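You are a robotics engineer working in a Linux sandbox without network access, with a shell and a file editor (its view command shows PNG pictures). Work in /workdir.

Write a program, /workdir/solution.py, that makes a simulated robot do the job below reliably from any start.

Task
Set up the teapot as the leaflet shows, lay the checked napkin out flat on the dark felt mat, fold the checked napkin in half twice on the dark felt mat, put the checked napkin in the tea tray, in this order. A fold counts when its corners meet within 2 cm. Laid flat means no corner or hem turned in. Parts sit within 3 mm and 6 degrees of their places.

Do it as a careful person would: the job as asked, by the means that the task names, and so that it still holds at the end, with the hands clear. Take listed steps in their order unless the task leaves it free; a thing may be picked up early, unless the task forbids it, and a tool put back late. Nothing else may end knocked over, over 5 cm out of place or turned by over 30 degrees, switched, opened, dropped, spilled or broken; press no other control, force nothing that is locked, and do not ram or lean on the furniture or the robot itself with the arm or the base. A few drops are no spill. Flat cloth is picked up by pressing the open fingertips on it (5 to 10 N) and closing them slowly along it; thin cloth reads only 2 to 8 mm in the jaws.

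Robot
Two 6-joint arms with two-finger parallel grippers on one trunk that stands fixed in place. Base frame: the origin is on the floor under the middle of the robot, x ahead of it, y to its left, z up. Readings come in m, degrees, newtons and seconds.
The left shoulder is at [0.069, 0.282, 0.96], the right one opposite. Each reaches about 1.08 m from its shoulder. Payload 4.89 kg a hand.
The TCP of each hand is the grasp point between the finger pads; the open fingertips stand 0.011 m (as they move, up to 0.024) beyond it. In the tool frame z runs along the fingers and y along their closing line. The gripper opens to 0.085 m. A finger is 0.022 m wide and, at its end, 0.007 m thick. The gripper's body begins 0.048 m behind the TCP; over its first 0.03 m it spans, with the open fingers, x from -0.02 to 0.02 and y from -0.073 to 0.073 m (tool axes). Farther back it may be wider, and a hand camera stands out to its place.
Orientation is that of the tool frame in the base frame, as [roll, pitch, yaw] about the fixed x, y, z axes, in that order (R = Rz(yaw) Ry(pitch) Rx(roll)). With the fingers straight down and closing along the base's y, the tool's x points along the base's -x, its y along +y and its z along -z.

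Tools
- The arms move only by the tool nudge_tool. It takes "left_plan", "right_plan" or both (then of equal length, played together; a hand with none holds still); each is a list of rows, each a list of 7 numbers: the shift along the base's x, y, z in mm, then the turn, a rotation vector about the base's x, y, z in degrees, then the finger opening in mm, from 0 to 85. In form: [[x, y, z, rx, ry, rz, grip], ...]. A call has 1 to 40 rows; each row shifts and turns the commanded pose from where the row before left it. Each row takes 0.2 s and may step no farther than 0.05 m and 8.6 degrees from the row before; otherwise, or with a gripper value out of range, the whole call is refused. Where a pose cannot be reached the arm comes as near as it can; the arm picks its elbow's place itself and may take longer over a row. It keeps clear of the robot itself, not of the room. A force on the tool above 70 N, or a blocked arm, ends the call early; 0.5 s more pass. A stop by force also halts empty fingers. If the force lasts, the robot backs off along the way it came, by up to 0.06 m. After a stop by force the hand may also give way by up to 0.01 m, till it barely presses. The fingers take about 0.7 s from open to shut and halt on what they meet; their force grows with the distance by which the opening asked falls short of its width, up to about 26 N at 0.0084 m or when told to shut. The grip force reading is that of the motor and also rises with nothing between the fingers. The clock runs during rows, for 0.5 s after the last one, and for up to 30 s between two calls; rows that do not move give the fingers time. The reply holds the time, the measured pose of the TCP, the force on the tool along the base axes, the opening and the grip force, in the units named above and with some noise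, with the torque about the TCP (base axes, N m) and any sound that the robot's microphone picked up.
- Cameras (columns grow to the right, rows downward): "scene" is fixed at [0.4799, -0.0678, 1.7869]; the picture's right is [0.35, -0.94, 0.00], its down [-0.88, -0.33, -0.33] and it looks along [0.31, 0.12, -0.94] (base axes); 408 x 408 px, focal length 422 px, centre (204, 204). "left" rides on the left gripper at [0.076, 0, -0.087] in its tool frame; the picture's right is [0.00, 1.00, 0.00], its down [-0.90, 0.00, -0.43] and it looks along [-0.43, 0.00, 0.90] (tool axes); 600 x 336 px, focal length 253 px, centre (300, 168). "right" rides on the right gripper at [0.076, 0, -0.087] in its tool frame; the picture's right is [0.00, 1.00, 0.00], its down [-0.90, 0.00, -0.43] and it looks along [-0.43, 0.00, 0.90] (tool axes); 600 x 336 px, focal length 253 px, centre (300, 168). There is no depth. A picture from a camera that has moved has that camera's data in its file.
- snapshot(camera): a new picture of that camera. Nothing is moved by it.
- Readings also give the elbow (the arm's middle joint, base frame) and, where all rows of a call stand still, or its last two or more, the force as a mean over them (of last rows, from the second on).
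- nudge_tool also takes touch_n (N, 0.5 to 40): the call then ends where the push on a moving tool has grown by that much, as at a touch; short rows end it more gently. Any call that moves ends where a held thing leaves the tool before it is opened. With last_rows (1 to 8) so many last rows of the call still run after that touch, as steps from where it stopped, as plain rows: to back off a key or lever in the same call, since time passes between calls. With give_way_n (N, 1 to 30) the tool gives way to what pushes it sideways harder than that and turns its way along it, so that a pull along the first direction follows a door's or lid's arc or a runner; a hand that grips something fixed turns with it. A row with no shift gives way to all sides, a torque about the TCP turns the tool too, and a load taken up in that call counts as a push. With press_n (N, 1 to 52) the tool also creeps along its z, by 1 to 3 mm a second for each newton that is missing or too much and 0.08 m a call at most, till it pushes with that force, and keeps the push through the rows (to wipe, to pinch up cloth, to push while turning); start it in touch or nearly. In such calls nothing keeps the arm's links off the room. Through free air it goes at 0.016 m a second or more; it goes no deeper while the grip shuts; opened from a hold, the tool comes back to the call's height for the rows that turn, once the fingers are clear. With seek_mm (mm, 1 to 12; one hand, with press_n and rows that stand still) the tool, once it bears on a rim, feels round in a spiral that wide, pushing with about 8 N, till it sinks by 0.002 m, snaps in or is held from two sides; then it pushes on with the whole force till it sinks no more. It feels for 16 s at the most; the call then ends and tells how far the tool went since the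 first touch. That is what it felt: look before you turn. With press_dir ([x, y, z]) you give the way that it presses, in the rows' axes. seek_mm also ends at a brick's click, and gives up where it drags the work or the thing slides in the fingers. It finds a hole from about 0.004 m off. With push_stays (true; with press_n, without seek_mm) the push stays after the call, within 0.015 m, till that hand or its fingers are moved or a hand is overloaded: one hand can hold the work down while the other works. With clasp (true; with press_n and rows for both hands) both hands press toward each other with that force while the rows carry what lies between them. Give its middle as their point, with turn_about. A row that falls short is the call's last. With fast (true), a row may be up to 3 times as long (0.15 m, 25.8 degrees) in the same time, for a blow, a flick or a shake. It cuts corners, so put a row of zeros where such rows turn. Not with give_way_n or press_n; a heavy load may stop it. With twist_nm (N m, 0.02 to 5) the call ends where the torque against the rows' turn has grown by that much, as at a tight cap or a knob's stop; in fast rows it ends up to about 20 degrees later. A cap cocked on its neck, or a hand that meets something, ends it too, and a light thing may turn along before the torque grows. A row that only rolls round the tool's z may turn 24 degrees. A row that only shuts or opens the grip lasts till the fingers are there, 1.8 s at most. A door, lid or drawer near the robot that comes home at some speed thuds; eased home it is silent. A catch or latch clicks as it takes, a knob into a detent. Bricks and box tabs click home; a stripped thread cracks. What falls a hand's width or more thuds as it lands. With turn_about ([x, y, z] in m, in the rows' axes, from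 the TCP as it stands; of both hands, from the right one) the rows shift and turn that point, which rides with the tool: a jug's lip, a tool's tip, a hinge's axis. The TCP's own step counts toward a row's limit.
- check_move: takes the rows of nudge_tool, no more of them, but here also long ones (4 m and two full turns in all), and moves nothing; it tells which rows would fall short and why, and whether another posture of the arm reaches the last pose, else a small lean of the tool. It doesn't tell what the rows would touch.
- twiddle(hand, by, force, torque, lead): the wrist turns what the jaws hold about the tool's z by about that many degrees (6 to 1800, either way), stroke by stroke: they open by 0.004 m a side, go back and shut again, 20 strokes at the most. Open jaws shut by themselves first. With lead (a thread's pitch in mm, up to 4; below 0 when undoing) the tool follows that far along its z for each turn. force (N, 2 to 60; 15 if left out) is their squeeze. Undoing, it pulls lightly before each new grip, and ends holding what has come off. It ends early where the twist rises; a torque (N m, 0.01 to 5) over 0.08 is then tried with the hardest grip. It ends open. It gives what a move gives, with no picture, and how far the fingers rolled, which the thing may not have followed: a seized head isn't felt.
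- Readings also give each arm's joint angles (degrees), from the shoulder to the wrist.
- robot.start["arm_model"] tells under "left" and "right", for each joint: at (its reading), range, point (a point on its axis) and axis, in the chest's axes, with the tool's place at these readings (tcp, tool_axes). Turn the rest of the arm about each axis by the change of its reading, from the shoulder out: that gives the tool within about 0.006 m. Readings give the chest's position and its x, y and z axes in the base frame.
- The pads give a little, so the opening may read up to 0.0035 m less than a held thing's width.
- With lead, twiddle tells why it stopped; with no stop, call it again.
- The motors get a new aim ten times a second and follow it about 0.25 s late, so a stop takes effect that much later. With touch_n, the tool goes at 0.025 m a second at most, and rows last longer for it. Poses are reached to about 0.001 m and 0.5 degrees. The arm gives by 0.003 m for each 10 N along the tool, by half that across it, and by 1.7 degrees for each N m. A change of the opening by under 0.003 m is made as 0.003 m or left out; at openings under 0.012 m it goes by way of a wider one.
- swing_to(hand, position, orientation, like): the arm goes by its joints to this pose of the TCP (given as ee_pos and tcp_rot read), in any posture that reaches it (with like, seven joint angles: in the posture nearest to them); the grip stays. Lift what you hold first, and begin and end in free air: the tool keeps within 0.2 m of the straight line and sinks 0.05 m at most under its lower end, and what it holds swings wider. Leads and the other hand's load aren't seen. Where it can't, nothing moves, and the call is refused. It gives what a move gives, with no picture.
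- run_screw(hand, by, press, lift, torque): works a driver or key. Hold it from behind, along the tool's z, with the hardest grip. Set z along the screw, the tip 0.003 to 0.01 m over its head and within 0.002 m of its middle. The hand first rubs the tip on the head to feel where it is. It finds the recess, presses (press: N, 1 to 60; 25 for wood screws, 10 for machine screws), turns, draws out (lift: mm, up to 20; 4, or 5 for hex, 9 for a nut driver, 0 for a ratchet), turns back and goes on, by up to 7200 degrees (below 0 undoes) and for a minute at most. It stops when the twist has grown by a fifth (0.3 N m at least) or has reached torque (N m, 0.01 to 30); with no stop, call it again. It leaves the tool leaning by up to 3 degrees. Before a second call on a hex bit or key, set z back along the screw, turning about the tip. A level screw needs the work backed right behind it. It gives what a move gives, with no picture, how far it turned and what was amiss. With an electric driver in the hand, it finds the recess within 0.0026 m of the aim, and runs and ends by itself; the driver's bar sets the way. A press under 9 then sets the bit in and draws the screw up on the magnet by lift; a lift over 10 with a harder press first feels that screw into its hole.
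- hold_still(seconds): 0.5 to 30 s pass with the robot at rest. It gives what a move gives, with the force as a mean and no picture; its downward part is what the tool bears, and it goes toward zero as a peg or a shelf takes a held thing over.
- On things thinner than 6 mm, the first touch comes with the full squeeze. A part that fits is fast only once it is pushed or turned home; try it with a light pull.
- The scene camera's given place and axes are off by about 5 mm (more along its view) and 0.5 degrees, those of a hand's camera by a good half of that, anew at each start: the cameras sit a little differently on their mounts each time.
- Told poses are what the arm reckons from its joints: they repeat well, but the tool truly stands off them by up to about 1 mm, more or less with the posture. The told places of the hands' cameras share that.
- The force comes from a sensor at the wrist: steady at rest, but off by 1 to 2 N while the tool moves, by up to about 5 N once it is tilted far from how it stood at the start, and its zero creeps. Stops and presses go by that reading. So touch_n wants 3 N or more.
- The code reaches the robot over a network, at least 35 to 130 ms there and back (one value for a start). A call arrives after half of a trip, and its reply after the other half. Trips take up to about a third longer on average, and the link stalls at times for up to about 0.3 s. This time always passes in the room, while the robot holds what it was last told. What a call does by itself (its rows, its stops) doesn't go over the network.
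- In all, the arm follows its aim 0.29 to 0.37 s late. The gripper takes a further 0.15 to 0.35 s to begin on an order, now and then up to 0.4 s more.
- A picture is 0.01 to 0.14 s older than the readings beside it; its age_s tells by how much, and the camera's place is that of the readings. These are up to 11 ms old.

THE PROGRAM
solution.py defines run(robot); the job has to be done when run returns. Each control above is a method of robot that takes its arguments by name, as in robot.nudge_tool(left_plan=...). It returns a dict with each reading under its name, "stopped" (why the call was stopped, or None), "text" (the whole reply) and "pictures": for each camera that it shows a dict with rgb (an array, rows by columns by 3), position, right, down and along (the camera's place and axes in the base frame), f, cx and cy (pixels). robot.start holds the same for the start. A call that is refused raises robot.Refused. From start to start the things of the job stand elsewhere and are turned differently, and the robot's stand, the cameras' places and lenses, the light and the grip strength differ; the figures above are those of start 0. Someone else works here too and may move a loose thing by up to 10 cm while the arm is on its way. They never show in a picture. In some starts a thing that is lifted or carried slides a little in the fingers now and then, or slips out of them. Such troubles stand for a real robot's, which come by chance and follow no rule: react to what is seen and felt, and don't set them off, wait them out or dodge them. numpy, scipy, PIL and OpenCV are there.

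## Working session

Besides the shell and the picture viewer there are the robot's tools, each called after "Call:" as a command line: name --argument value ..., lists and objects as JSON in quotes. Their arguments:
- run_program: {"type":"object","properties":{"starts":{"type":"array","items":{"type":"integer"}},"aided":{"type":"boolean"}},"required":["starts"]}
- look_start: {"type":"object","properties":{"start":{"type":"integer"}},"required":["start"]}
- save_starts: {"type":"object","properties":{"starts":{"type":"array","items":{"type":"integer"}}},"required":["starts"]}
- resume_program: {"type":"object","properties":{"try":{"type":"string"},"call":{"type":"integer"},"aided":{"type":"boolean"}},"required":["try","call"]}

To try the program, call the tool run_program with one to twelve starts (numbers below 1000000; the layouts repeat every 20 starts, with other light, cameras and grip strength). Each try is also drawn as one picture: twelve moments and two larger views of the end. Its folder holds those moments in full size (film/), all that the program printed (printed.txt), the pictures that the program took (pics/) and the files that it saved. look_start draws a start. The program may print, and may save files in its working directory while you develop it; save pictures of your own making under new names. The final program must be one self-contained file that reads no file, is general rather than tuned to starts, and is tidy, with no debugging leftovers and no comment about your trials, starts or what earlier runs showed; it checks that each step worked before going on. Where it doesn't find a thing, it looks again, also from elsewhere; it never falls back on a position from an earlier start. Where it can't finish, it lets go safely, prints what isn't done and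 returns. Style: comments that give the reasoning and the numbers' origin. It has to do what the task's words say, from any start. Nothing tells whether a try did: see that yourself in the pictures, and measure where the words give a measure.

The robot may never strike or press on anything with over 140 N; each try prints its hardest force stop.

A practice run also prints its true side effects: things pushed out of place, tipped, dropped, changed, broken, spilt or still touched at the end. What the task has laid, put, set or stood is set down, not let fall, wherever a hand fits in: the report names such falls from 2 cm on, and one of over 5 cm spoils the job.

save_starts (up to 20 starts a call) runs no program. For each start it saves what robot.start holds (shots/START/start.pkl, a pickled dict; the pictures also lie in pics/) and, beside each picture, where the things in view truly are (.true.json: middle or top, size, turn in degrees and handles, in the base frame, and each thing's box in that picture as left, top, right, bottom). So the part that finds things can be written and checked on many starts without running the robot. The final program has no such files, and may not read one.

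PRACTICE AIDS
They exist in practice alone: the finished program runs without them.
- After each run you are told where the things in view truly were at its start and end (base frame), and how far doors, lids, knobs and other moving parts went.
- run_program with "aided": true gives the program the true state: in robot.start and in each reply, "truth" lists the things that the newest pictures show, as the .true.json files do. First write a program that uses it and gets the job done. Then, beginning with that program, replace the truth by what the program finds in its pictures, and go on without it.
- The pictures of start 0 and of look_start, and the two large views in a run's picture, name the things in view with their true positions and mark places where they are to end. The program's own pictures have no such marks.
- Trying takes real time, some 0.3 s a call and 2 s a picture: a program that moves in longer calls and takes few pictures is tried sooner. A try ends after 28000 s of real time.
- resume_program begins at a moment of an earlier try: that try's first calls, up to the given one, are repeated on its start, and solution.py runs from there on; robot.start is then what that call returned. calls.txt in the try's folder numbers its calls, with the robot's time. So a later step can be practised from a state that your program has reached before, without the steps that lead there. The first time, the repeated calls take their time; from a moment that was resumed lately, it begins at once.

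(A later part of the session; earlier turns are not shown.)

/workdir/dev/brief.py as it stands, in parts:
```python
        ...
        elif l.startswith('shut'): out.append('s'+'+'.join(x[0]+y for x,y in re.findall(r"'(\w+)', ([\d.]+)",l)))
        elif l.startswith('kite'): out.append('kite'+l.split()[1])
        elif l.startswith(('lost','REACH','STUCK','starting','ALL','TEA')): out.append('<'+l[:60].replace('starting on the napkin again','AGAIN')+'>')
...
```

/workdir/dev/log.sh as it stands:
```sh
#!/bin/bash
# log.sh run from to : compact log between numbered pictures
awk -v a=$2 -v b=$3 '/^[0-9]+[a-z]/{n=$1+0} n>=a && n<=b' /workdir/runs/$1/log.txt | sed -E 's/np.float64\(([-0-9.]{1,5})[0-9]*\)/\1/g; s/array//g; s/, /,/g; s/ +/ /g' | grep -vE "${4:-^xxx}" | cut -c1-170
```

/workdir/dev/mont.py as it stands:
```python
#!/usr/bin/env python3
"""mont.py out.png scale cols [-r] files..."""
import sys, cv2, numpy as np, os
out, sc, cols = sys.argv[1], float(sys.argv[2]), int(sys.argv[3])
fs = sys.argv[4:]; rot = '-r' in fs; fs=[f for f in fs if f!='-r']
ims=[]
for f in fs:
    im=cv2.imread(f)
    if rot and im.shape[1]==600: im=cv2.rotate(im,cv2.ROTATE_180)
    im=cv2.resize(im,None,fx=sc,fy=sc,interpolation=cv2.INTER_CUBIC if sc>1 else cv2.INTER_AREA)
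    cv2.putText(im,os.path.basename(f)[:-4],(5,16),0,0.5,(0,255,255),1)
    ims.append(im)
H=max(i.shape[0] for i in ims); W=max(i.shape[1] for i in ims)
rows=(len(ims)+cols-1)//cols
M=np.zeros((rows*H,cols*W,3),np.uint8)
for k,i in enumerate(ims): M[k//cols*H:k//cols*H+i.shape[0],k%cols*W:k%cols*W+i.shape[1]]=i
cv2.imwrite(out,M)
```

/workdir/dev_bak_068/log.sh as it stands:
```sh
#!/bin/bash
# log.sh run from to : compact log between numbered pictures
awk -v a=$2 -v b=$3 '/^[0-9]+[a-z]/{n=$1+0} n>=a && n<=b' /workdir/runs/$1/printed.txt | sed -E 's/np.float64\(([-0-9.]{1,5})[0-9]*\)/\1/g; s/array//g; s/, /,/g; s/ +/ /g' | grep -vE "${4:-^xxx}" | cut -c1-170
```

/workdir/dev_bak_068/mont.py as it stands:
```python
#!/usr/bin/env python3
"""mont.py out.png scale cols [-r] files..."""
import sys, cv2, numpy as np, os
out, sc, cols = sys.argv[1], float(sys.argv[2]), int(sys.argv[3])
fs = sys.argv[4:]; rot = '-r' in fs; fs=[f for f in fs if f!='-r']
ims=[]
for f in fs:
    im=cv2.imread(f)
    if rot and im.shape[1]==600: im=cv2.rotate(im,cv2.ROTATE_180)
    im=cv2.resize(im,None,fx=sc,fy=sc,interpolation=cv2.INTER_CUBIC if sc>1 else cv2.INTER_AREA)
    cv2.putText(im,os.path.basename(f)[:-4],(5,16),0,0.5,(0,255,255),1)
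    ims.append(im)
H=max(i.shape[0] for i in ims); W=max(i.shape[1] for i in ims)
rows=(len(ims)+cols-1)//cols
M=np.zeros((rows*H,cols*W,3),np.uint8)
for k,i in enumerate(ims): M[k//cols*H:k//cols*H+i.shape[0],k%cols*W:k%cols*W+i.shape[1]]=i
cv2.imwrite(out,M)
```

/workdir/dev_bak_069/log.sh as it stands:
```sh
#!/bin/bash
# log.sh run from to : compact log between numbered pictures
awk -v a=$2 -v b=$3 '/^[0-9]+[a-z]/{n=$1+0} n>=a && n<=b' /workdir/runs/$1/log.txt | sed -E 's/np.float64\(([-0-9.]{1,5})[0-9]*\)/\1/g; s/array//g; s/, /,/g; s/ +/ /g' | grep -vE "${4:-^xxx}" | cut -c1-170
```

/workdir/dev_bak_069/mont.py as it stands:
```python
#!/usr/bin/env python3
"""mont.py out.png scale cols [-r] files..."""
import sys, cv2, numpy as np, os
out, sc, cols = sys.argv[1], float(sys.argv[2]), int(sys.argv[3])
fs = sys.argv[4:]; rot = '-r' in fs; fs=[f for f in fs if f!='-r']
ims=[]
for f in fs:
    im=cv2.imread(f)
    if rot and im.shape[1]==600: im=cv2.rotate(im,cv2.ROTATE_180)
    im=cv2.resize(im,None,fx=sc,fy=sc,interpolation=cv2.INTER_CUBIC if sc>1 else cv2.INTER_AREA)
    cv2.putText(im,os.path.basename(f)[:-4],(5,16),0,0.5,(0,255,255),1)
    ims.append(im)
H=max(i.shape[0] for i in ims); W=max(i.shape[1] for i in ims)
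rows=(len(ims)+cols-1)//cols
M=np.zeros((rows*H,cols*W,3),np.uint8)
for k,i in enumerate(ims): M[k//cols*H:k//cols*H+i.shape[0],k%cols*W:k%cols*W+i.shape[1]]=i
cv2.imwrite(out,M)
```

Call:
run_program --starts '[0,8,21,22,23,24,26,27,29,32,33,35]' --aided true

```text
start 0: the program ran to its end; ended at 767 s after 372 calls; force stops 0; side effects: none; picture: runs/071_start0/film.png
truly, at the start (base frame, m): tealight glass middle [0.765, -0.06, 0.749], turned -12.0 degrees; tealight middle [0.672, -0.007, 0.751], turned 19.0 degrees; warmer cross middle [0.703, 0.22, 0.75], turned 25.0 degrees; teapot middle [0.952, 0.131, 0.781], turned -160.0 degrees; tea infuser middle [0.86, -0.037, 0.773], turned 97.0 degrees; teapot lid middle [0.784, 0.054, 0.759], turned -47.0 degrees; checked napkin middle [0.793, 0.402, 0.757], its own corners [[0.72, 0.49, 0.741], [0.764, 0.375, 0.743], [0.844, 0.32, 0.784], [0.82, 0.459, 0.741]], 30% lying open; dark felt mat top [0.828, 0.07, 0.743], turned 180.0 degrees; tea tray top [0.843, -0.26, 0.746], turned 180.0 degrees; tea tray middle [0.843, -0.26, 0.752], turned -90.0 degrees
truly, at the end (base frame, m): tealight glass middle [0.97, -0.261, 0.758], turned -29.0 degrees; tealight middle [0.97, -0.262, 0.764], turned -3.0 degrees; warmer cross middle [0.97, -0.261, 0.789], turned 0.0 degrees; teapot middle [0.97, -0.259, 0.834], turned -90.0 degrees; tea infuser middle [0.97, -0.261, 0.852], turned 83.0 degrees; teapot lid middle [0.972, -0.261, 0.891], turned -71.0 degrees; checked napkin middle [0.766, -0.245, 0.749], its own corners [[0.699, -0.184, 0.747], [0.696, -0.185, 0.747], [0.689, -0.191, 0.751], [0.701, -0.186, 0.746]], 28% lying open; dark felt mat top [0.828, 0.07, 0.743], turned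 180.0 degrees; tea tray top [0.843, -0.26, 0.746], turned 180.0 degrees
TEA DONE 358.4
ALL DONE 764.0

start 8: the program ran to its end; ended at 1204 s after 574 calls; force stops 0; side effects: wj napkin is still touched; picture: runs/071_start8/film.png
truly, at the start (base frame, m): tealight glass middle [0.67, -0.046, 0.749], turned 72.0 degrees; tealight middle [0.829, -0.07, 0.751], turned 175.0 degrees; warmer cross middle [0.748, 0.065, 0.75], turned -90.0 degrees; teapot middle [0.93, 0.078, 0.781], turned 158.0 degrees; tea infuser middle [0.922, -0.088, 0.773], turned -173.0 degrees; teapot lid middle [0.779, -0.152, 0.759], turned -84.0 degrees; checked napkin middle [0.805, 0.324, 0.759], its own corners [[0.777, 0.434, 0.741], [0.749, 0.311, 0.742], [0.784, 0.226, 0.741], [0.874, 0.367, 0.741]], 30% lying open; dark felt mat top [0.828, -0.03, 0.743], turned 180.0 degrees; tea tray top [0.843, -0.36, 0.746], turned 180.0 degrees; tea tray middle [0.843, -0.36, 0.752], turned -90.0 degrees
truly, at the end (base frame, m): tealight glass middle [0.971, -0.361, 0.758], turned 47.0 degrees; warmer cross middle [0.97, -0.36, 0.789], turned -89.0 degrees; teapot middle [0.969, -0.36, 0.834], turned -90.0 degrees; tea infuser middle [0.969, -0.362, 0.852], turned 169.0 degrees; teapot lid middle [0.97, -0.361, 0.891], turned -100.0 degrees; checked napkin middle [0.7, -0.01, 0.749], its own corners [[0.72, 0.164, 0.742], [0.824, -0.019, 0.759], [0.664, -0.191, 0.766], [0.75, -0.038, 0.76]], 48% lying open; dark felt mat top [0.828, -0.03, 0.743], turned 180.0 degrees; tea tray top [0.843, -0.36, 0.746], turned 180.0 degrees; tea tray middle [0.843, -0.36, 0.752], turned -90.0 degrees; tea warmer middle [0.971, -0.36, 0.768], turned -90.0 degrees;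 tea set leaflet middle [1.175, -0.053, 0.873], turned -92.0 degrees
TEA DONE 329.6
starting on the napkin again: it does not come out flat
starting on the napkin again: the corners do not meet
starting on the napkin again: what was taken for a corner was none
starting on the napkin again: a corner could not be pinched up
STUCK TimeUp()

start 21: the program ran to its end; ended at 1203 s after 600 calls; force stops 0; side effects: wj napkin is still touched; picture: runs/071_start21/film.png
truly, at the start (base frame, m): tealight glass middle [0.716, -0.19, 0.749], turned 104.0 degrees; tealight middle [0.701, -0.1, 0.751], turned 128.0 degrees; warmer cross middle [0.724, 0.044, 0.75], turned -48.0 degrees; teapot middle [0.907, 0.044, 0.781], turned 112.0 degrees; tea infuser middle [0.791, -0.19, 0.773], turned -86.0 degrees; teapot lid middle [0.853, -0.113, 0.759], turned 176.0 degrees; checked napkin middle [0.797, 0.299, 0.758], its own corners [[0.742, 0.395, 0.757], [0.775, 0.283, 0.741], [0.828, 0.185, 0.741], [0.843, 0.395, 0.741]], 33% lying open; dark felt mat top [0.828, -0.03, 0.743], turned 180.0 degrees; tea tray top [0.843, -0.36, 0.746], turned 180.0 degrees; tea tray middle [0.843, -0.36, 0.752], turned -90.0 degrees; tea warmer middle [0.971, -0.36, 0.768], turned -90.0 degrees
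truly, at the end (base frame, m): tealight glass middle [0.971, -0.36, 0.758], turned 88.0 degrees; warmer cross middle [0.97, -0.361, 0.789], turned -90.0 degrees; teapot middle [0.97, -0.359, 0.834], turned -91.0 degrees; tea infuser middle [0.97, -0.36, 0.852], turned -100.0 degrees; teapot lid middle [0.971, -0.36, 0.891], turned 158.0 degrees; checked napkin middle [0.741, 0.251, 0.761], its own corners [[0.82, 0.199, 0.741], [0.698, 0.323, 0.741], [0.737, 0.378, 0.741], [0.726, 0.211, 0.741]], 25% lying open; dark felt mat top [0.828, -0.03, 0.743], turned 180.0 degrees; tea tray top [0.843, -0.36, 0.746], turned 180.0 degrees
TEA DONE 342.3
starting on the napkin again: the corners do not meet
starting on the napkin again: the folded napkin could not be taken up
starting on the napkin again: what was taken for a corner was none
starting on the napkin again: what was taken for a corner was none
STUCK TimeUp()

start 22: the program ran to its end; ended at 1201 s after 561 calls; force stops 0; side effects: none; picture: runs/071_start22/film.png
truly, at the start (base frame, m): tealight glass middle [0.927, -0.132, 0.749], turned 135.0 degrees; tealight middle [0.686, -0.18, 0.751], turned -68.0 degrees; warmer cross middle [0.661, -0.021, 0.75], turned 125.0 degrees; teapot middle [0.962, -0.008, 0.781], turned 20.0 degrees; tea infuser middle [0.807, -0.158, 0.773], turned 4.0 degrees; teapot lid middle [0.793, -0.004, 0.759], turned -169.0 degrees; checked napkin middle [0.885, 0.279, 0.758], its own corners [[0.853, 0.394, 0.741], [0.839, 0.276, 0.743], [0.888, 0.16, 0.741], [0.915, 0.322, 0.741]], 32% lying open; dark felt mat top [0.828, -0.03, 0.743], turned 180.0 degrees; tea tray top [0.843, -0.36, 0.746], turned 180.0 degrees
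truly, at the end (base frame, m): tealight glass middle [0.97, -0.36, 0.758], turned 120.0 degrees; tealight middle [0.97, -0.36, 0.764], turned -120.0 degrees; warmer cross middle [0.971, -0.361, 0.789], turned 90.0 degrees; teapot middle [0.97, -0.361, 0.834], turned -89.0 degrees; tea infuser middle [0.97, -0.362, 0.852], turned -11.0 degrees; teapot lid middle [0.971, -0.363, 0.891], turned 166.0 degrees; checked napkin middle [0.862, -0.022, 0.749], its own corners [[0.964, -0.153, 0.748], [0.965, 0.084, 0.779], [0.748, 0.116, 0.744], [0.748, -0.155, 0.745]], 77% lying open; dark felt mat top [0.828, -0.03, 0.743], turned 180.0 degrees; tea tray top [0.843, -0.36, 0.746], turned 180.0 degrees
TEA DONE 340.8
starting on the napkin again: it does not come out flat
starting on the napkin again: the corners do not meet
STUCK TimeUp()

start 23: the program ran to its end; ended at 1062 s after 547 calls; force stops 0; side effects: none; picture: runs/071_start23/film.png
truly, at the start (base frame, m): tealight glass middle [0.712, -0.075, 0.749], turned 95.0 degrees; tealight middle [0.748, -0.198, 0.751], turned -11.0 degrees; warmer cross middle [0.742, 0.103, 0.75], turned -165.0 degrees; teapot middle [0.949, -0.011, 0.781], turned 2.0 degrees; tea infuser middle [0.919, -0.175, 0.773], turned 117.0 degrees; teapot lid middle [0.811, -0.122, 0.759], turned -95.0 degrees; checked napkin middle [0.782, 0.302, 0.757], its own corners [[0.75, 0.406, 0.741], [0.749, 0.27, 0.743], [0.795, 0.205, 0.741], [0.832, 0.363, 0.741]], 30% lying open; dark felt mat top [0.828, -0.03, 0.743], turned 180.0 degrees; tea tray top [0.843, -0.36, 0.746], turned 180.0 degrees
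truly, at the end (base frame, m): warmer cross middle [0.97, -0.36, 0.789], turned -180.0 degrees; teapot middle [0.971, -0.359, 0.834], turned -90.0 degrees; tea infuser middle [0.971, -0.361, 0.852], turned 107.0 degrees; teapot lid middle [0.972, -0.36, 0.891], turned -113.0 degrees; checked napkin middle [0.768, -0.351, 0.75], its own corners [[0.706, -0.292, 0.757], [0.703, -0.293, 0.747], [0.695, -0.289, 0.747], [0.703, -0.29, 0.748]], 26% lying open; dark felt mat top [0.828, -0.03, 0.743], turned 180.0 degrees; tea tray top [0.843, -0.36, 0.746], turned 180.0 degrees
TEA DONE 311.3
starting on the napkin again: the corners do not meet
ALL DONE 1059.1

start 24: the program ran to its end; ended at 1201 s after 593 calls; force stops 0; side effects: none; picture: runs/071_start24/film.png
truly, at the start (base frame, m): tealight glass middle [0.646, -0.201, 0.749], turned -111.0 degrees; tealight middle [0.833, -0.253, 0.751], turned -98.0 degrees; warmer cross middle [0.73, -0.063, 0.75], turned -102.0 degrees; teapot middle [0.942, -0.09, 0.781], turned 131.0 degrees; tea infuser middle [0.747, -0.221, 0.773], turned 59.0 degrees; teapot lid middle [0.948, -0.255, 0.759], turned 104.0 degrees; checked napkin middle [0.815, 0.193, 0.757], its own corners [[0.764, 0.285, 0.743], [0.777, 0.164, 0.743], [0.816, 0.112, 0.743], [0.869, 0.241, 0.741]], 30% lying open; dark felt mat top [0.828, -0.13, 0.743], turned 180.0 degrees; tea tray top [0.843, -0.46, 0.746], turned 180.0 degrees; tea tray middle [0.843, -0.46, 0.752], turned -90.0 degrees
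truly, at the end (base frame, m): tealight glass middle [0.978, -0.487, 0.758], turned -135.0 degrees; warmer cross middle [0.977, -0.488, 0.789], turned -93.0 degrees; teapot middle [0.977, -0.486, 0.834], turned -93.0 degrees; tea infuser middle [0.977, -0.487, 0.852], turned 38.0 degrees; teapot lid middle [0.978, -0.487, 0.891], turned 90.0 degrees; checked napkin middle [0.803, -0.117, 0.744], its own corners [[0.927, -0.266, 0.749], [0.946, 0.003, 0.748], [0.684, 0.038, 0.744], [0.657, -0.234, 0.754]], 99% lying open; dark felt mat top [0.828, -0.13, 0.743], turned 180.0 degrees; tea tray top [0.85, -0.481, 0.746], turned 177.0 degrees; tea tray middle [0.85, -0.481, 0.752], turned -93.0 degrees; tea warmer middle [0.978, -0.488, 0.768], turned -93.0 degrees
TEA DONE 398.7
starting on the napkin again: what was taken for a corner was none
starting on the napkin again: it does not come out flat
starting on the napkin again: it does not come out flat
STUCK TimeUp()

start 26: the program ran to its end; ended at 1201 s after 622 calls; force stops 0; side effects: none; picture: runs/071_start26/film.png
truly, at the start (base frame, m): tealight glass middle [0.933, -0.15, 0.749], turned -108.0 degrees; tealight middle [0.999, -0.013, 0.751], turned 115.0 degrees; warmer cross middle [0.765, 0.065, 0.75], turned -92.0 degrees; teapot middle [0.908, 0.012, 0.781], turned -90.0 degrees; tea infuser middle [0.698, -0.092, 0.773], turned 26.0 degrees; teapot lid middle [0.795, -0.134, 0.759], turned -32.0 degrees; checked napkin middle [0.803, 0.327, 0.759], its own corners [[0.783, 0.429, 0.741], [0.772, 0.307, 0.743], [0.78, 0.252, 0.756], [0.863, 0.396, 0.741]], 27% lying open; dark felt mat top [0.828, -0.03, 0.743], turned -180.0 degrees; tea tray top [0.843, -0.36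, 0.746], turned -180.0 degrees; tea tray middle [0.843, -0.36, 0.752], turned -90.0 degrees
truly, at the end (base frame, m): tealight middle [0.97, -0.361, 0.764], turned 173.0 degrees; warmer cross middle [0.971, -0.36, 0.789], turned -90.0 degrees; teapot middle [0.971, -0.359, 0.834], turned -90.0 degrees; teapot lid middle [0.972, -0.362, 0.891], turned -50.0 degrees; checked napkin middle [0.768, -0.348, 0.75], its own corners [[0.7, -0.276, 0.747], [0.711, -0.275, 0.748], [0.673, -0.345, 0.75], [0.705, -0.297, 0.747]], 30% lying open; dark felt mat top [0.828, -0.03, 0.743], turned -180.0 degrees; tea tray top [0.843, -0.36, 0.746], turned 180.0 degrees
TEA DONE 358.5
starting on the napkin again: it does not come out flat
starting on the napkin again: the corners do not meet
starting on the napkin again: a corner could not be pinched up
starting on the napkin again: a corner could not be pinched up
starting on the napkin again: a corner could not be pinched up
starting on the napkin again: a corner could not be pinched up
starting on the napkin again: a corner could not be pinched up
starting on the napkin again: a corner could not be pinched up
starting on the napkin again: a corner could not be pinched up
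starting on the napkin again: a corner could not be pinched up
starting on the napkin again: a corner could not be pinched up
starting on the napkin again: a corner could not be pinched up
starting on the napkin again: a corner could not be pinched up
STUCK TimeUp()

start 27: the program ran to its end; ended at 687 s after 352 calls; force stops 0; side effects: none; picture: runs/071_start27/film.png
truly, at the start (base frame, m): tealight glass middle [0.668, -0.081, 0.749], turned 130.0 degrees; tealight middle [1.001, -0.109, 0.751], turned 118.0 degrees; warmer cross middle [0.752, 0.076, 0.75], turned 114.0 degrees; teapot middle [0.948, 0.077, 0.781], turned -155.0 degrees; tea infuser middle [0.911, -0.114, 0.773], turned -136.0 degrees; teapot lid middle [0.789, -0.079, 0.759], turned 61.0 degrees; checked napkin middle [0.816, 0.335, 0.758], its own corners [[0.718, 0.397, 0.741], [0.789, 0.305, 0.743], [0.846, 0.247, 0.741], [0.857, 0.427, 0.741]], 32% lying open; dark felt mat top [0.828, -0.03, 0.743], turned 180.0 degrees; tea tray top [0.843, -0.36, 0.746], turned 180.0 degrees; tea tray middle [0.843, -0.36, 0.752], turned -90.0 degrees
truly, at the end (base frame, m): tealight glass middle [0.971, -0.36, 0.758], turned 105.0 degrees; warmer cross middle [0.97, -0.36, 0.789], turned 90.0 degrees; teapot middle [0.97, -0.36, 0.834], turned -91.0 degrees; tea infuser middle [0.97, -0.361, 0.852], turned -152.0 degrees; teapot lid middle [0.971, -0.361, 0.891], turned 39.0 degrees; checked napkin middle [0.762, -0.356, 0.75], its own corners [[0.681, -0.3, 0.748], [0.699, -0.297, 0.747], [0.69, -0.306, 0.757], [0.692, -0.305, 0.747]], 27% lying open; dark felt mat top [0.828, -0.03, 0.743], turned 180.0 degrees; tea tray top [0.843, -0.36, 0.746],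 turned 180.0 degrees
TEA DONE 332.9
ALL DONE 683.8

start 29: the program ran to its end; ended at 675 s after 329 calls; force stops 0; side effects: none; picture: runs/071_start29/film.png
truly, at the start (base frame, m): tealight glass middle [0.746, -0.242, 0.749], turned 35.0 degrees; tealight middle [0.654, -0.281, 0.751], turned -117.0 degrees; warmer cross middle [0.751, -0.1, 0.75], turned 9.0 degrees; teapot middle [0.937, -0.046, 0.781], turned -133.0 degrees; tea infuser middle [0.953, -0.228, 0.773], turned 27.0 degrees; teapot lid middle [0.844, -0.253, 0.759], turned -165.0 degrees; checked napkin middle [0.889, 0.186, 0.757], its own corners [[0.815, 0.287, 0.741], [0.854, 0.181, 0.743], [0.978, 0.052, 0.748], [0.906, 0.233, 0.741]], 38% lying open; dark felt mat top [0.828, -0.13, 0.743], turned -180.0 degrees; tea tray top [0.843, -0.46, 0.746], turned -180.0 degrees; tea tray middle [0.843, -0.46, 0.752], turned -90.0 degrees
truly, at the end (base frame, m): teapot middle [0.969, -0.459, 0.834], turned -89.0 degrees; tea infuser middle [0.97, -0.46, 0.852], turned 12.0 degrees; teapot lid middle [0.97, -0.46, 0.891], turned -179.0 degrees; checked napkin middle [0.771, -0.454, 0.749], its own corners [[0.702, -0.4, 0.751], [0.7, -0.401, 0.747], [0.692, -0.399, 0.748], [0.701, -0.394, 0.751]], 28% lying open; dark felt mat top [0.828, -0.13, 0.743], turned -180.0 degrees; tea tray top [0.843, -0.46, 0.746], turned -180.0 degrees
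TEA DONE 317.7
ALL DONE 671.8

start 32: the program ran to its end; ended at 1202 s after 588 calls; force stops 0; side effects: none; picture: runs/071_start32/film.png
truly, at the start (base frame, m): tealight glass middle [0.742, -0.153, 0.749], turned 172.0 degrees; tealight middle [0.859, -0.149, 0.751], turned -97.0 degrees; warmer cross middle [0.683, 0.106, 0.75], turned 59.0 degrees; teapot middle [0.88, 0.068, 0.781], turned 3.0 degrees; tea infuser middle [1.001, -0.102, 0.773], turned 61.0 degrees; teapot lid middle [0.621, -0.093, 0.756], turned 93.0 degrees; checked napkin middle [0.809, 0.329, 0.76], its own corners [[0.788, 0.431, 0.741], [0.756, 0.305, 0.743], [0.813, 0.231, 0.741], [0.85, 0.375, 0.741]], 27% lying open; dark felt mat top [0.828, -0.03, 0.743], turned 180.0 degrees; tea tray top [0.843, -0.36, 0.746], turned 180.0 degrees
truly, at the end (base frame, m): tealight glass middle [0.971, -0.361, 0.758], turned 160.0 degrees; tealight middle [0.97, -0.361, 0.764], turned -113.0 degrees; warmer cross middle [0.97, -0.361, 0.789], turned 0.0 degrees; teapot middle [0.971, -0.36, 0.834], turned -89.0 degrees; tea infuser middle [0.971, -0.362, 0.852], turned 47.0 degrees; teapot lid middle [0.972, -0.362, 0.891], turned 67.0 degrees; checked napkin middle [0.812, -0.005, 0.745], its own corners [[0.743, 0.133, 0.747], [0.962, -0.041, 0.744], [0.957, -0.041, 0.745], [0.745, 0.131, 0.748]], 53% lying open; dark felt mat top [0.828, -0.03, 0.743], turned 180.0 degrees; tea tray top [0.843, -0.36, 0.746], turned 180.0 degrees; tea tray middle [0.843, -0.36, 0.752], turned -90.0 degrees
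TEA DONE 309.1
starting on the napkin again: the corners do not meet
starting on the napkin again: the corners do not meet
STUCK TimeUp()

start 33: the program ran to its end; ended at 1201 s after 577 calls; force stops 0; side effects: none; picture: runs/071_start33/film.png
truly, at the start (base frame, m): tealight glass middle [0.715, -0.113, 0.749], turned 80.0 degrees; tealight middle [0.657, -0.196, 0.751], turned 58.0 degrees; warmer cross middle [0.716, 0.099, 0.75], turned -143.0 degrees; teapot middle [0.931, 0.011, 0.781], turned 115.0 degrees; tea infuser middle [0.927, -0.154, 0.773], turned 3.0 degrees; teapot lid middle [0.842, -0.15, 0.759], turned 177.0 degrees; checked napkin middle [0.847, 0.278, 0.756], its own corners [[0.785, 0.392, 0.741], [0.798, 0.27, 0.743], [0.857, 0.138, 0.745], [0.923, 0.351, 0.741]], 38% lying open; dark felt mat top [0.828, -0.03, 0.743], turned 180.0 degrees; tea tray top [0.843, -0.36, 0.746], turned 180.0 degrees
truly, at the end (base frame, m): warmer cross middle [0.97, -0.36, 0.789], turned 180.0 degrees; teapot middle [0.969, -0.359, 0.834], turned -90.0 degrees; tea infuser middle [0.97, -0.361, 0.852], turned -11.0 degrees; teapot lid middle [0.97, -0.36, 0.891], turned 161.0 degrees; checked napkin middle [0.767, 0.182, 0.75], its own corners [[0.756, 0.359, 0.754], [0.694, 0.139, 0.744], [0.872, 0.022, 0.755], [0.717, 0.128, 0.744]], 42% lying open; dark felt mat top [0.828, -0.03, 0.743], turned 180.0 degrees; tea tray top [0.843, -0.36, 0.746], turned 180.0 degrees
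TEA DONE 344.0
starting on the napkin again: the folded napkin could not be taken up
starting on the napkin again: it does not come out flat
starting on the napkin again: it did not open into a triangle
starting on the napkin again: a corner could not be pinched up
STUCK TimeUp()

start 35: the program ran to its end; ended at 1203 s after 612 calls; force stops 0; side effects: none; picture: runs/071_start35/film.png
truly, at the start (base frame, m): tealight glass middle [0.823, 0.168, 0.749], turned 99.0 degrees; tealight middle [0.924, -0.092, 0.751], turned -139.0 degrees; warmer cross middle [0.67, 0.049, 0.75], turned -171.0 degrees; teapot middle [0.916, 0.046, 0.781], turned 89.0 degrees; tea infuser middle [0.794, 0.083, 0.773], turned 12.0 degrees; teapot lid middle [0.716, -0.102, 0.759], turned -150.0 degrees; checked napkin middle [0.833, 0.335, 0.758], its own corners [[0.843, 0.445, 0.741], [0.804, 0.326, 0.743], [0.809, 0.24, 0.741], [0.897, 0.381, 0.741]], 30% lying open; dark felt mat top [0.828, 0.02, 0.743], turned 180.0 degrees; tea tray top [0.843, -0.31, 0.746], turned 180.0 degrees; tea tray middle [0.843, -0.31, 0.752], turned -90.0 degrees
truly, at the end (base frame, m): tealight glass middle [0.971, -0.311, 0.758], turned 52.0 degrees; tealight middle [0.97, -0.311, 0.764], turned 161.0 degrees; warmer cross middle [0.97, -0.311, 0.789], turned 180.0 degrees; teapot middle [0.971, -0.31, 0.834], turned -89.0 degrees; tea infuser middle [0.971, -0.312, 0.852], turned -15.0 degrees; teapot lid middle [0.972, -0.312, 0.891], turned -170.0 degrees; checked napkin middle [0.791, 0.087, 0.745], its own corners [[0.914, -0.062, 0.744], [0.648, -0.031, 0.744], [0.67, 0.239, 0.741], [0.938, 0.197, 0.744]], 94% lying open; dark felt mat top [0.828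, 0.02, 0.743], turned 180.0 degrees; tea tray top [0.843, -0.31, 0.746], turned 180.0 degrees; tea tray middle [0.843, -0.31, 0.752], turned -90.0 degrees; tea warmer middle [0.97, -0.31, 0.768], turned -90.0 degrees
TEA DONE 353.8
starting on the napkin again: it does not come out flat
starting on the napkin again: the corners do not meet
STUCK TimeUp()
```

```bash
cd /workdir/dev; sed -i "s/        elif l.startswith('kite')/        elif l.startswith('tip '): out.append('tip'+l.split()[1])\n        elif l.startswith('kite')/" brief.py; python brief.py 071 0 8 21 22 23 24 26 27 29 32 33 35 | sed 's/<AGAIN: a corner could not be pinched >/<NOPINCH>/g'
```

```text
0 : <TEA DONE 358.4> sl2.4 kite0.328 sr2.0 tip0.235 sl2.0 [11]0.83/26b[0,13,0,0] [13]0.939/8OUTb[1,12,0,0] [15]0.97/6OUTb[0,7,0,2] [16]0.984/6b[1,5,0,0] sl2.0+r2.0 F[18]141x288=>5(z6) sr2.7+l5.1 F[24]147x150=>10(z4) sr3.7 F[27]144x150=>14(z7) <ALL DONE 764.0>
8 : <TEA DONE 329.6> sl2.1 kite0.307 sr2.1 tip0.233 sl2.4 <AGAIN: it does not come out flat> sl0.0 sl2.4 kite0.31 sr3.3 tip0.219 sl2.4 [23]0.742/23b[0,1,0,0] [25]0.971/7OUTb[2,0,0,6] [26]0.969/7b[1,0,0,5] sl2.1+r2.1 F[28]142x280=>13(z12) sr2.1+l7.5 F[34]170x175=>88(z13) <AGAIN: the corners do not meet> sl3.9 kite0.246 <AGAIN: what was taken for a corner wa> sl2.1 kite0.308 sr2.1 tip0.225 sl1.5 sl9.6 sl11.7 sl3.6 <NOPINCH> sl3.9 kite0.333 sr2.1 tip0.247 <STUCK TimeUp()>
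21 : <TEA DONE 342.3> sl3.2 kite0.288 sr2.0 tip0.196 sl1.6 [11]0.835/24b[3,12,0,0] [13]0.971/10b[0,4,1,0] sl2.0+r2.4 F[15]141x280=>7(z7) sr2.0+l2.0 F[21]182x190=>128(z5) <AGAIN: the corners do not meet> sl2.0 kite0.296 sr2.0 tip0.212 sl2.0 [32]0.719/28b[1,0,0,0] [34]0.94/6OUTb[5,0,5,0] [35]0.975/4b[4,0,3,0] sl2.0+r2.4 F[38]140x280=>13(z11) sr2.0+l2.4 F[44]143x148=>14(z5) sr2.0 F[46]143x149=>14(z5) sr2.0 F[48]142x149=>16(z4) sr1.6 F[50]142x149=>21(z4) sr2.0 F[52]142x149=>21(z4) <AGAIN: the folded napkin could not be> sl0.0 sl2.4 kite0.215 <AGAIN: what was taken for a corner wa> sl2.0 kite0.217 <AGAIN: what was taken for a corner wa> <STUCK TimeUp()>
22 : <TEA DONE 340.8> sl3.0 kite0.3 sr1.9 tip0.25 sl1.5 sl1.9 [12]0.795/21b[1,11,0,8] [14]0.899/10OUTb[0,10,0,0] [16]0.903/7OUTb[0,21,0,3] <AGAIN: it does not come out flat> sl2.2 kite0.33 sr1.9 tip0.22 sl3.0 sl1.9 [29]0.78/24b[0,11,0,0] [32]0.935/4OUTb[1,6,3,3] [33]0.973/3b[1,12,5,3] [34]0.977/5b[0,12,5,3] [35]0.979/4b[0,12,5,4] [36]0.975/5b[0,11,4,3] sl1.9+r1.5 F[38]154x302=>56(z6) <AGAIN: the corners do not meet> sl3.7 kite0.303 sr1.9 tip0.222 sl3.3 sl0.0 sl2.2 <STUCK TimeUp()>
23 : <TEA DONE 311.3> sl2.1 kite0.333 sr2.3 tip0.237 sl2.1 [11]0.802/25b[2,2,0,0] [13]0.983/4OUTb[2,4,3,0] [14]1.0/5b[1,2,4,0] sl2.1+r2.1 F[17]142x282=>4(z4) sr1.6+l2.3 F[23]144x146=>15(z9) sr2.1 F[25]144x148=>15(z7) sr1.6 F[27]144x146=>20(z6) sr1.6 F[29]144x145=>21(z5) sr2.3 F[31]158x161=>49(z7) <AGAIN: the corners do not meet> sl2.1 kite0.31 sr2.1 tip0.222 sl2.1 [42]0.828/23b[7,12,0,0] [44]0.969/6OUTb[0,5,0,0] [45]0.98/5b[0,6,1,0] sl2.1+r2.3 F[47]141x282=>6(z5) sr1.6+l3.2 F[53]142x148=>18(z11) sr3.7 F[56]143x147=>15(z13) <ALL DONE 1059.1>
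24 : <TEA DONE 398.7> sl2.0 kite0.281 <AGAIN: what was taken for a corner wa> sl2.0 kite0.306 sr2.0 tip0.249 sl1.5 sl2.0 [15]0.787/21b[3,11,0,0] [18]0.896/7OUTb[0,4,0,0] [19]0.965/8b[0,12,0,0] [20]0.949/7b[0,13,0,0] <AGAIN: it does not come out flat> sl2.0 kite0.341 sr2.7 tip0.224 sl1.5 sl2.0 [33]0.705/39b[2,11,0,0] [36]0.958/3OUTb[0,7,3,0] <AGAIN: it does not come out flat> sl2.0 kite0.328 sr2.0 tip0.24 sl4.0 sl2.0 [49]0.775/20b[3,5,1,0] <STUCK TimeUp()>
26 : <TEA DONE 358.5> sl2.0 kite0.33 sr2.0 tip0.238 sl2.0 [11]0.796/20b[0,12,0,0] [13]0.949/9OUTb[0,6,0,0] [15]0.979/7OUTb[0,5,0,0] <AGAIN: it does not come out flat> sl2.4 kite0.353 sr2.0 tip0.235 sl2.8 sl2.0 [28]0.751/18OUTb[0,13,1,0] [30]0.969/8b[0,5,0,0] sl2.0+r2.0 F[32]141x285=>14(z14) sr1.5+l2.4 F[38]146x150=>16(z11) sr2.0 F[40]148x150=>16(z9) sr1.5 F[42]145x150=>18(z9) sr2.0 F[44]145x150=>22(z9) sr3.2 F[47]161x172=>80(z6) <AGAIN: the corners do not meet> <NOPINCH> <NOPINCH> <NOPINCH> <NOPINCH> <NOPINCH> <NOPINCH> <NOPINCH> <NOPINCH> <NOPINCH> <NOPINCH> <NOPINCH> <STUCK TimeUp()>
27 : <TEA DONE 332.9> sl2.2 kite0.315 sr2.2 tip0.21 sl2.2 [11]0.868/10b[1,14,4,0] [13]0.962/6b[0,5,0,0] [14]0.971/6b[0,4,0,0] sl2.2+r2.2 F[17]140x283=>12(z7) sr2.2+l3.2 F[23]145x151=>18(z10) sr5.8 F[26]148x152=>18(z13) <ALL DONE 683.8>
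29 : <TEA DONE 317.7> sl1.7 kite0.345 sr2.0 tip0.233 sl2.0 [11]0.83/26b[2,1,0,0] [13]0.977/9OUTb[1,4,0,0] [14]0.985/6b[2,2,1,0] sl2.0+r2.0 F[16]142x281=>5(z7) sr1.7+l2.0 F[22]147x152=>14(z5) sr3.3 F[25]146x147=>11(z7) <ALL DONE 671.8>
32 : <TEA DONE 309.1> sl1.9 kite0.332 sr1.9 tip0.231 sl1.9 [11]0.897/14b[0,1,0,0] [13]0.981/5OUTb[1,2,0,0] [14]0.99/6b[1,2,1,0] sl1.9+r1.9 F[17]142x280=>2(z4) sr1.9+l1.9 F[23]178x184=>148(z1) <AGAIN: the corners do not meet> sl1.7 kite0.32 sr3.1 tip0.211 sl1.9 [34]0.752/41b[1,0,0,0] [36]0.99/4OUTb[0,3,0,0] [37]0.991/4b[1,1,1,1] sl1.9+r2.4 F[40]140x283=>3(z2) sr1.7+l1.9 F[46]188x193=>141(z4) <AGAIN: the corners do not meet> sl1.9 kite0.312 sr2.4 tip0.23 sl1.9 [57]0.788/32b[3,0,0,0] [59]0.986/8OUTb[1,1,0,1] [60]0.99/7b[1,2,0,3] sl1.9+r1.9 <STUCK TimeUp()>
33 : <TEA DONE 344.0> sl2.8 kite0.308 sr2.8 tip0.211 sl11.3 sl12.4 sl2.1 [13]0.66/32b[2,1,0,0] [14]0.906/19b[0,1,0,0] [15]0.935/14b[0,1,7,4] [17]0.982/6b[0,0,2,1] sl2.1+r2.1 F[20]141x282=>2(z1) sr1.6+l2.8 F[26]146x151=>14(z3) sr2.1 F[28]147x150=>14(z4) sr2.1 F[30]146x150=>18(z3) sr1.6 F[32]144x150=>21(z3) sr2.1 F[34]145x147=>24(z2) <AGAIN: the folded napkin could not be> sl2.1 kite0.27 sr3.2 tip0.208 sl2.1 [45]0.681/30b[2,1,0,0] [46]0.84/10b[0,6,0,0] <AGAIN: it does not come out flat> sl2.1 kite0.315 sr2.8 tip0.178 <AGAIN: it did not open into a triangl> sl2.3 kite0.344 <NOPINCH> <STUCK TimeUp()>
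35 : <TEA DONE 353.8> sl2.9 kite0.313 sr2.0 tip0.236 sl2.0 [11]0.629/29b[1,3,0,0] [12]0.793/11b[4,0,0,0] <AGAIN: it does not come out flat> sl2.0 kite0.324 sr2.3 tip0.246 sl2.0 [24]0.602/32b[13,0,0,58] [26]0.938/6OUTb[4,4,0,7] [27]0.965/5b[2,3,0,6] sl2.0+r2.0 F[29]140x284=>5(z2) sr1.6+l2.3 F[35]146x147=>19(z4) sr2.0 F[37]146x151=>18(z5) sr2.0 F[39]146x152=>20(z6) sr2.0 F[41]147x148=>24(z6) sr2.0 F[43]140x160=>29(z7) <AGAIN: the corners do not meet> sl2.0 kite0.322 sr2.0 tip0.217 sl4.4 sl2.0 [55]0.792/36b[7,0,0,0] [57]0.929/7OUTb[5,0,5,1] [59]0.93/5OUTb[8,0,7,2] <STUCK TimeUp()>
```

```bash
cd /workdir/runs; python ../dev/mont.py /workdir/v/a.png 0.62 8 071_start22/{12,13,14,15,16,17}look.png 071_start8/{11,12}look.png 071_start24/{15,16,17,18,19,20,21}look.png 071_start8/10hang.png 071_start24/{33,34,35,36,37}look.png 071_start35/{11,12,13}look.png 071_start26/{11,12,13,14,15,16}look.png 071_start33/{45,46}look.png && echo ok; ../dev/log.sh 071_start24 15 21; ../dev/log.sh 071_start26 14 17
```

```text
ok
15look t 603.8 open 0.81 top 0.779 K [[974,-254,760],[957,-21,768],[739,28,744],[726,-235,755]] near 249.0 all 367.0
flat? 0.787 0.021 True [97,0,0,0] [3,11,0,0] 0
smooth -1 -4.0 0.043 [ 0.8003 -0.1129 0.7437] [([-0.0628, 0.0113, 0. ]),([-0.0632,-0.0095, 0. ])]
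16look t 623.8 open 0.98 top 0.756 K [[924,-273,748],[942,-4,756],[675,28,744],[663,-236,755]] near 269.0 all 391.0
17look t 653.0 open 0.98 top 0.757 K [[898,-307,747],[906,-35,757],[639,-16,744],[634,-276,754]] near 268.0 all 390.0
18look t 682.4 open 0.99 top 0.754 K [[864,-339,746],[872,-67,754],[602,-52,741],[598,-313,749]] near 271.0 all 389.0
flat? 0.896 0.007 False [56,87,86,91] [0,4,0,0] 279
smooth 1 -1.857 0.026 [ 0.8003 -0.1489 0.7437] [([0.0695,0.0524,0. ]),([0.069 ,0.0452,0. ])]
19look t 704.4 open 0.99 top 0.755 K [[933,-295,747],[926,-29,748],[649,-34,744],[668,-296,755]] near 266.0 all 386.0
flat? 0.965 0.008 True [96,0,90,94] [0,12,0,0] 0
smooth -1 2.324 0.013 [ 0.8003 -0.1489 0.7437] [([0.0079,0.0206,0. ]),([-0.0003, 0.0119, 0. ])]
20look t 723.1 open 0.97 top 0.755 K [[929,-297,747],[926,-30,750],[658,-18,744],[666,-282,755]] near 267.0 all 389.0
flat? 0.949 0.007 True [95,0,93,95] [0,13,0,0] 0
smooth 1 -0.032 0.016 [ 0.8337 -0.1489 0.7437] [([0.0456,0.0183,0. ]),([0.0426,0.0108,0. ])]
21look t 745.9 open 0.95 top 0.755 K [[971,-286,747],[929,-23,750],[660,-50,744],[708,-302,755]] near 266.0 all 390.0
starting on the napkin again: it does not come out flat
14look t 556.2 open 0.99 top 0.758 K [[675,132,744],[665,-133,758],[934,-167,746],[951,108,747]] near 276.0 all 396.0
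15look t 583.8 open 1.0 top 0.755 K [[644,106,744],[622,-164,755],[893,-200,746],[918,74,748]] near 275.0 all 395.0
flat? 0.979 0.007 False [95,95,96,93] [0,5,0,0] 55
smooth -1 -4.0 0.0 [ 0.802 -0.0405 0.7433] [([ 0.0296, 0.0038,-0. ]),([ 0.0341,-0.0002, 0. ])]
16look t 601.9 open 0.9 top 0.761 K [[673,108,744],[650,-164,755],[893,-200,746],[918,73,747]] near 248.0 all 379.0
starting on the napkin again: it does not come out flat
17look t 616.5 open 0.9 top 0.761 K [[673,108,744],[650,-164,755],[893,-200,746],[918,73,747]] near 248.0 all 379.0
```

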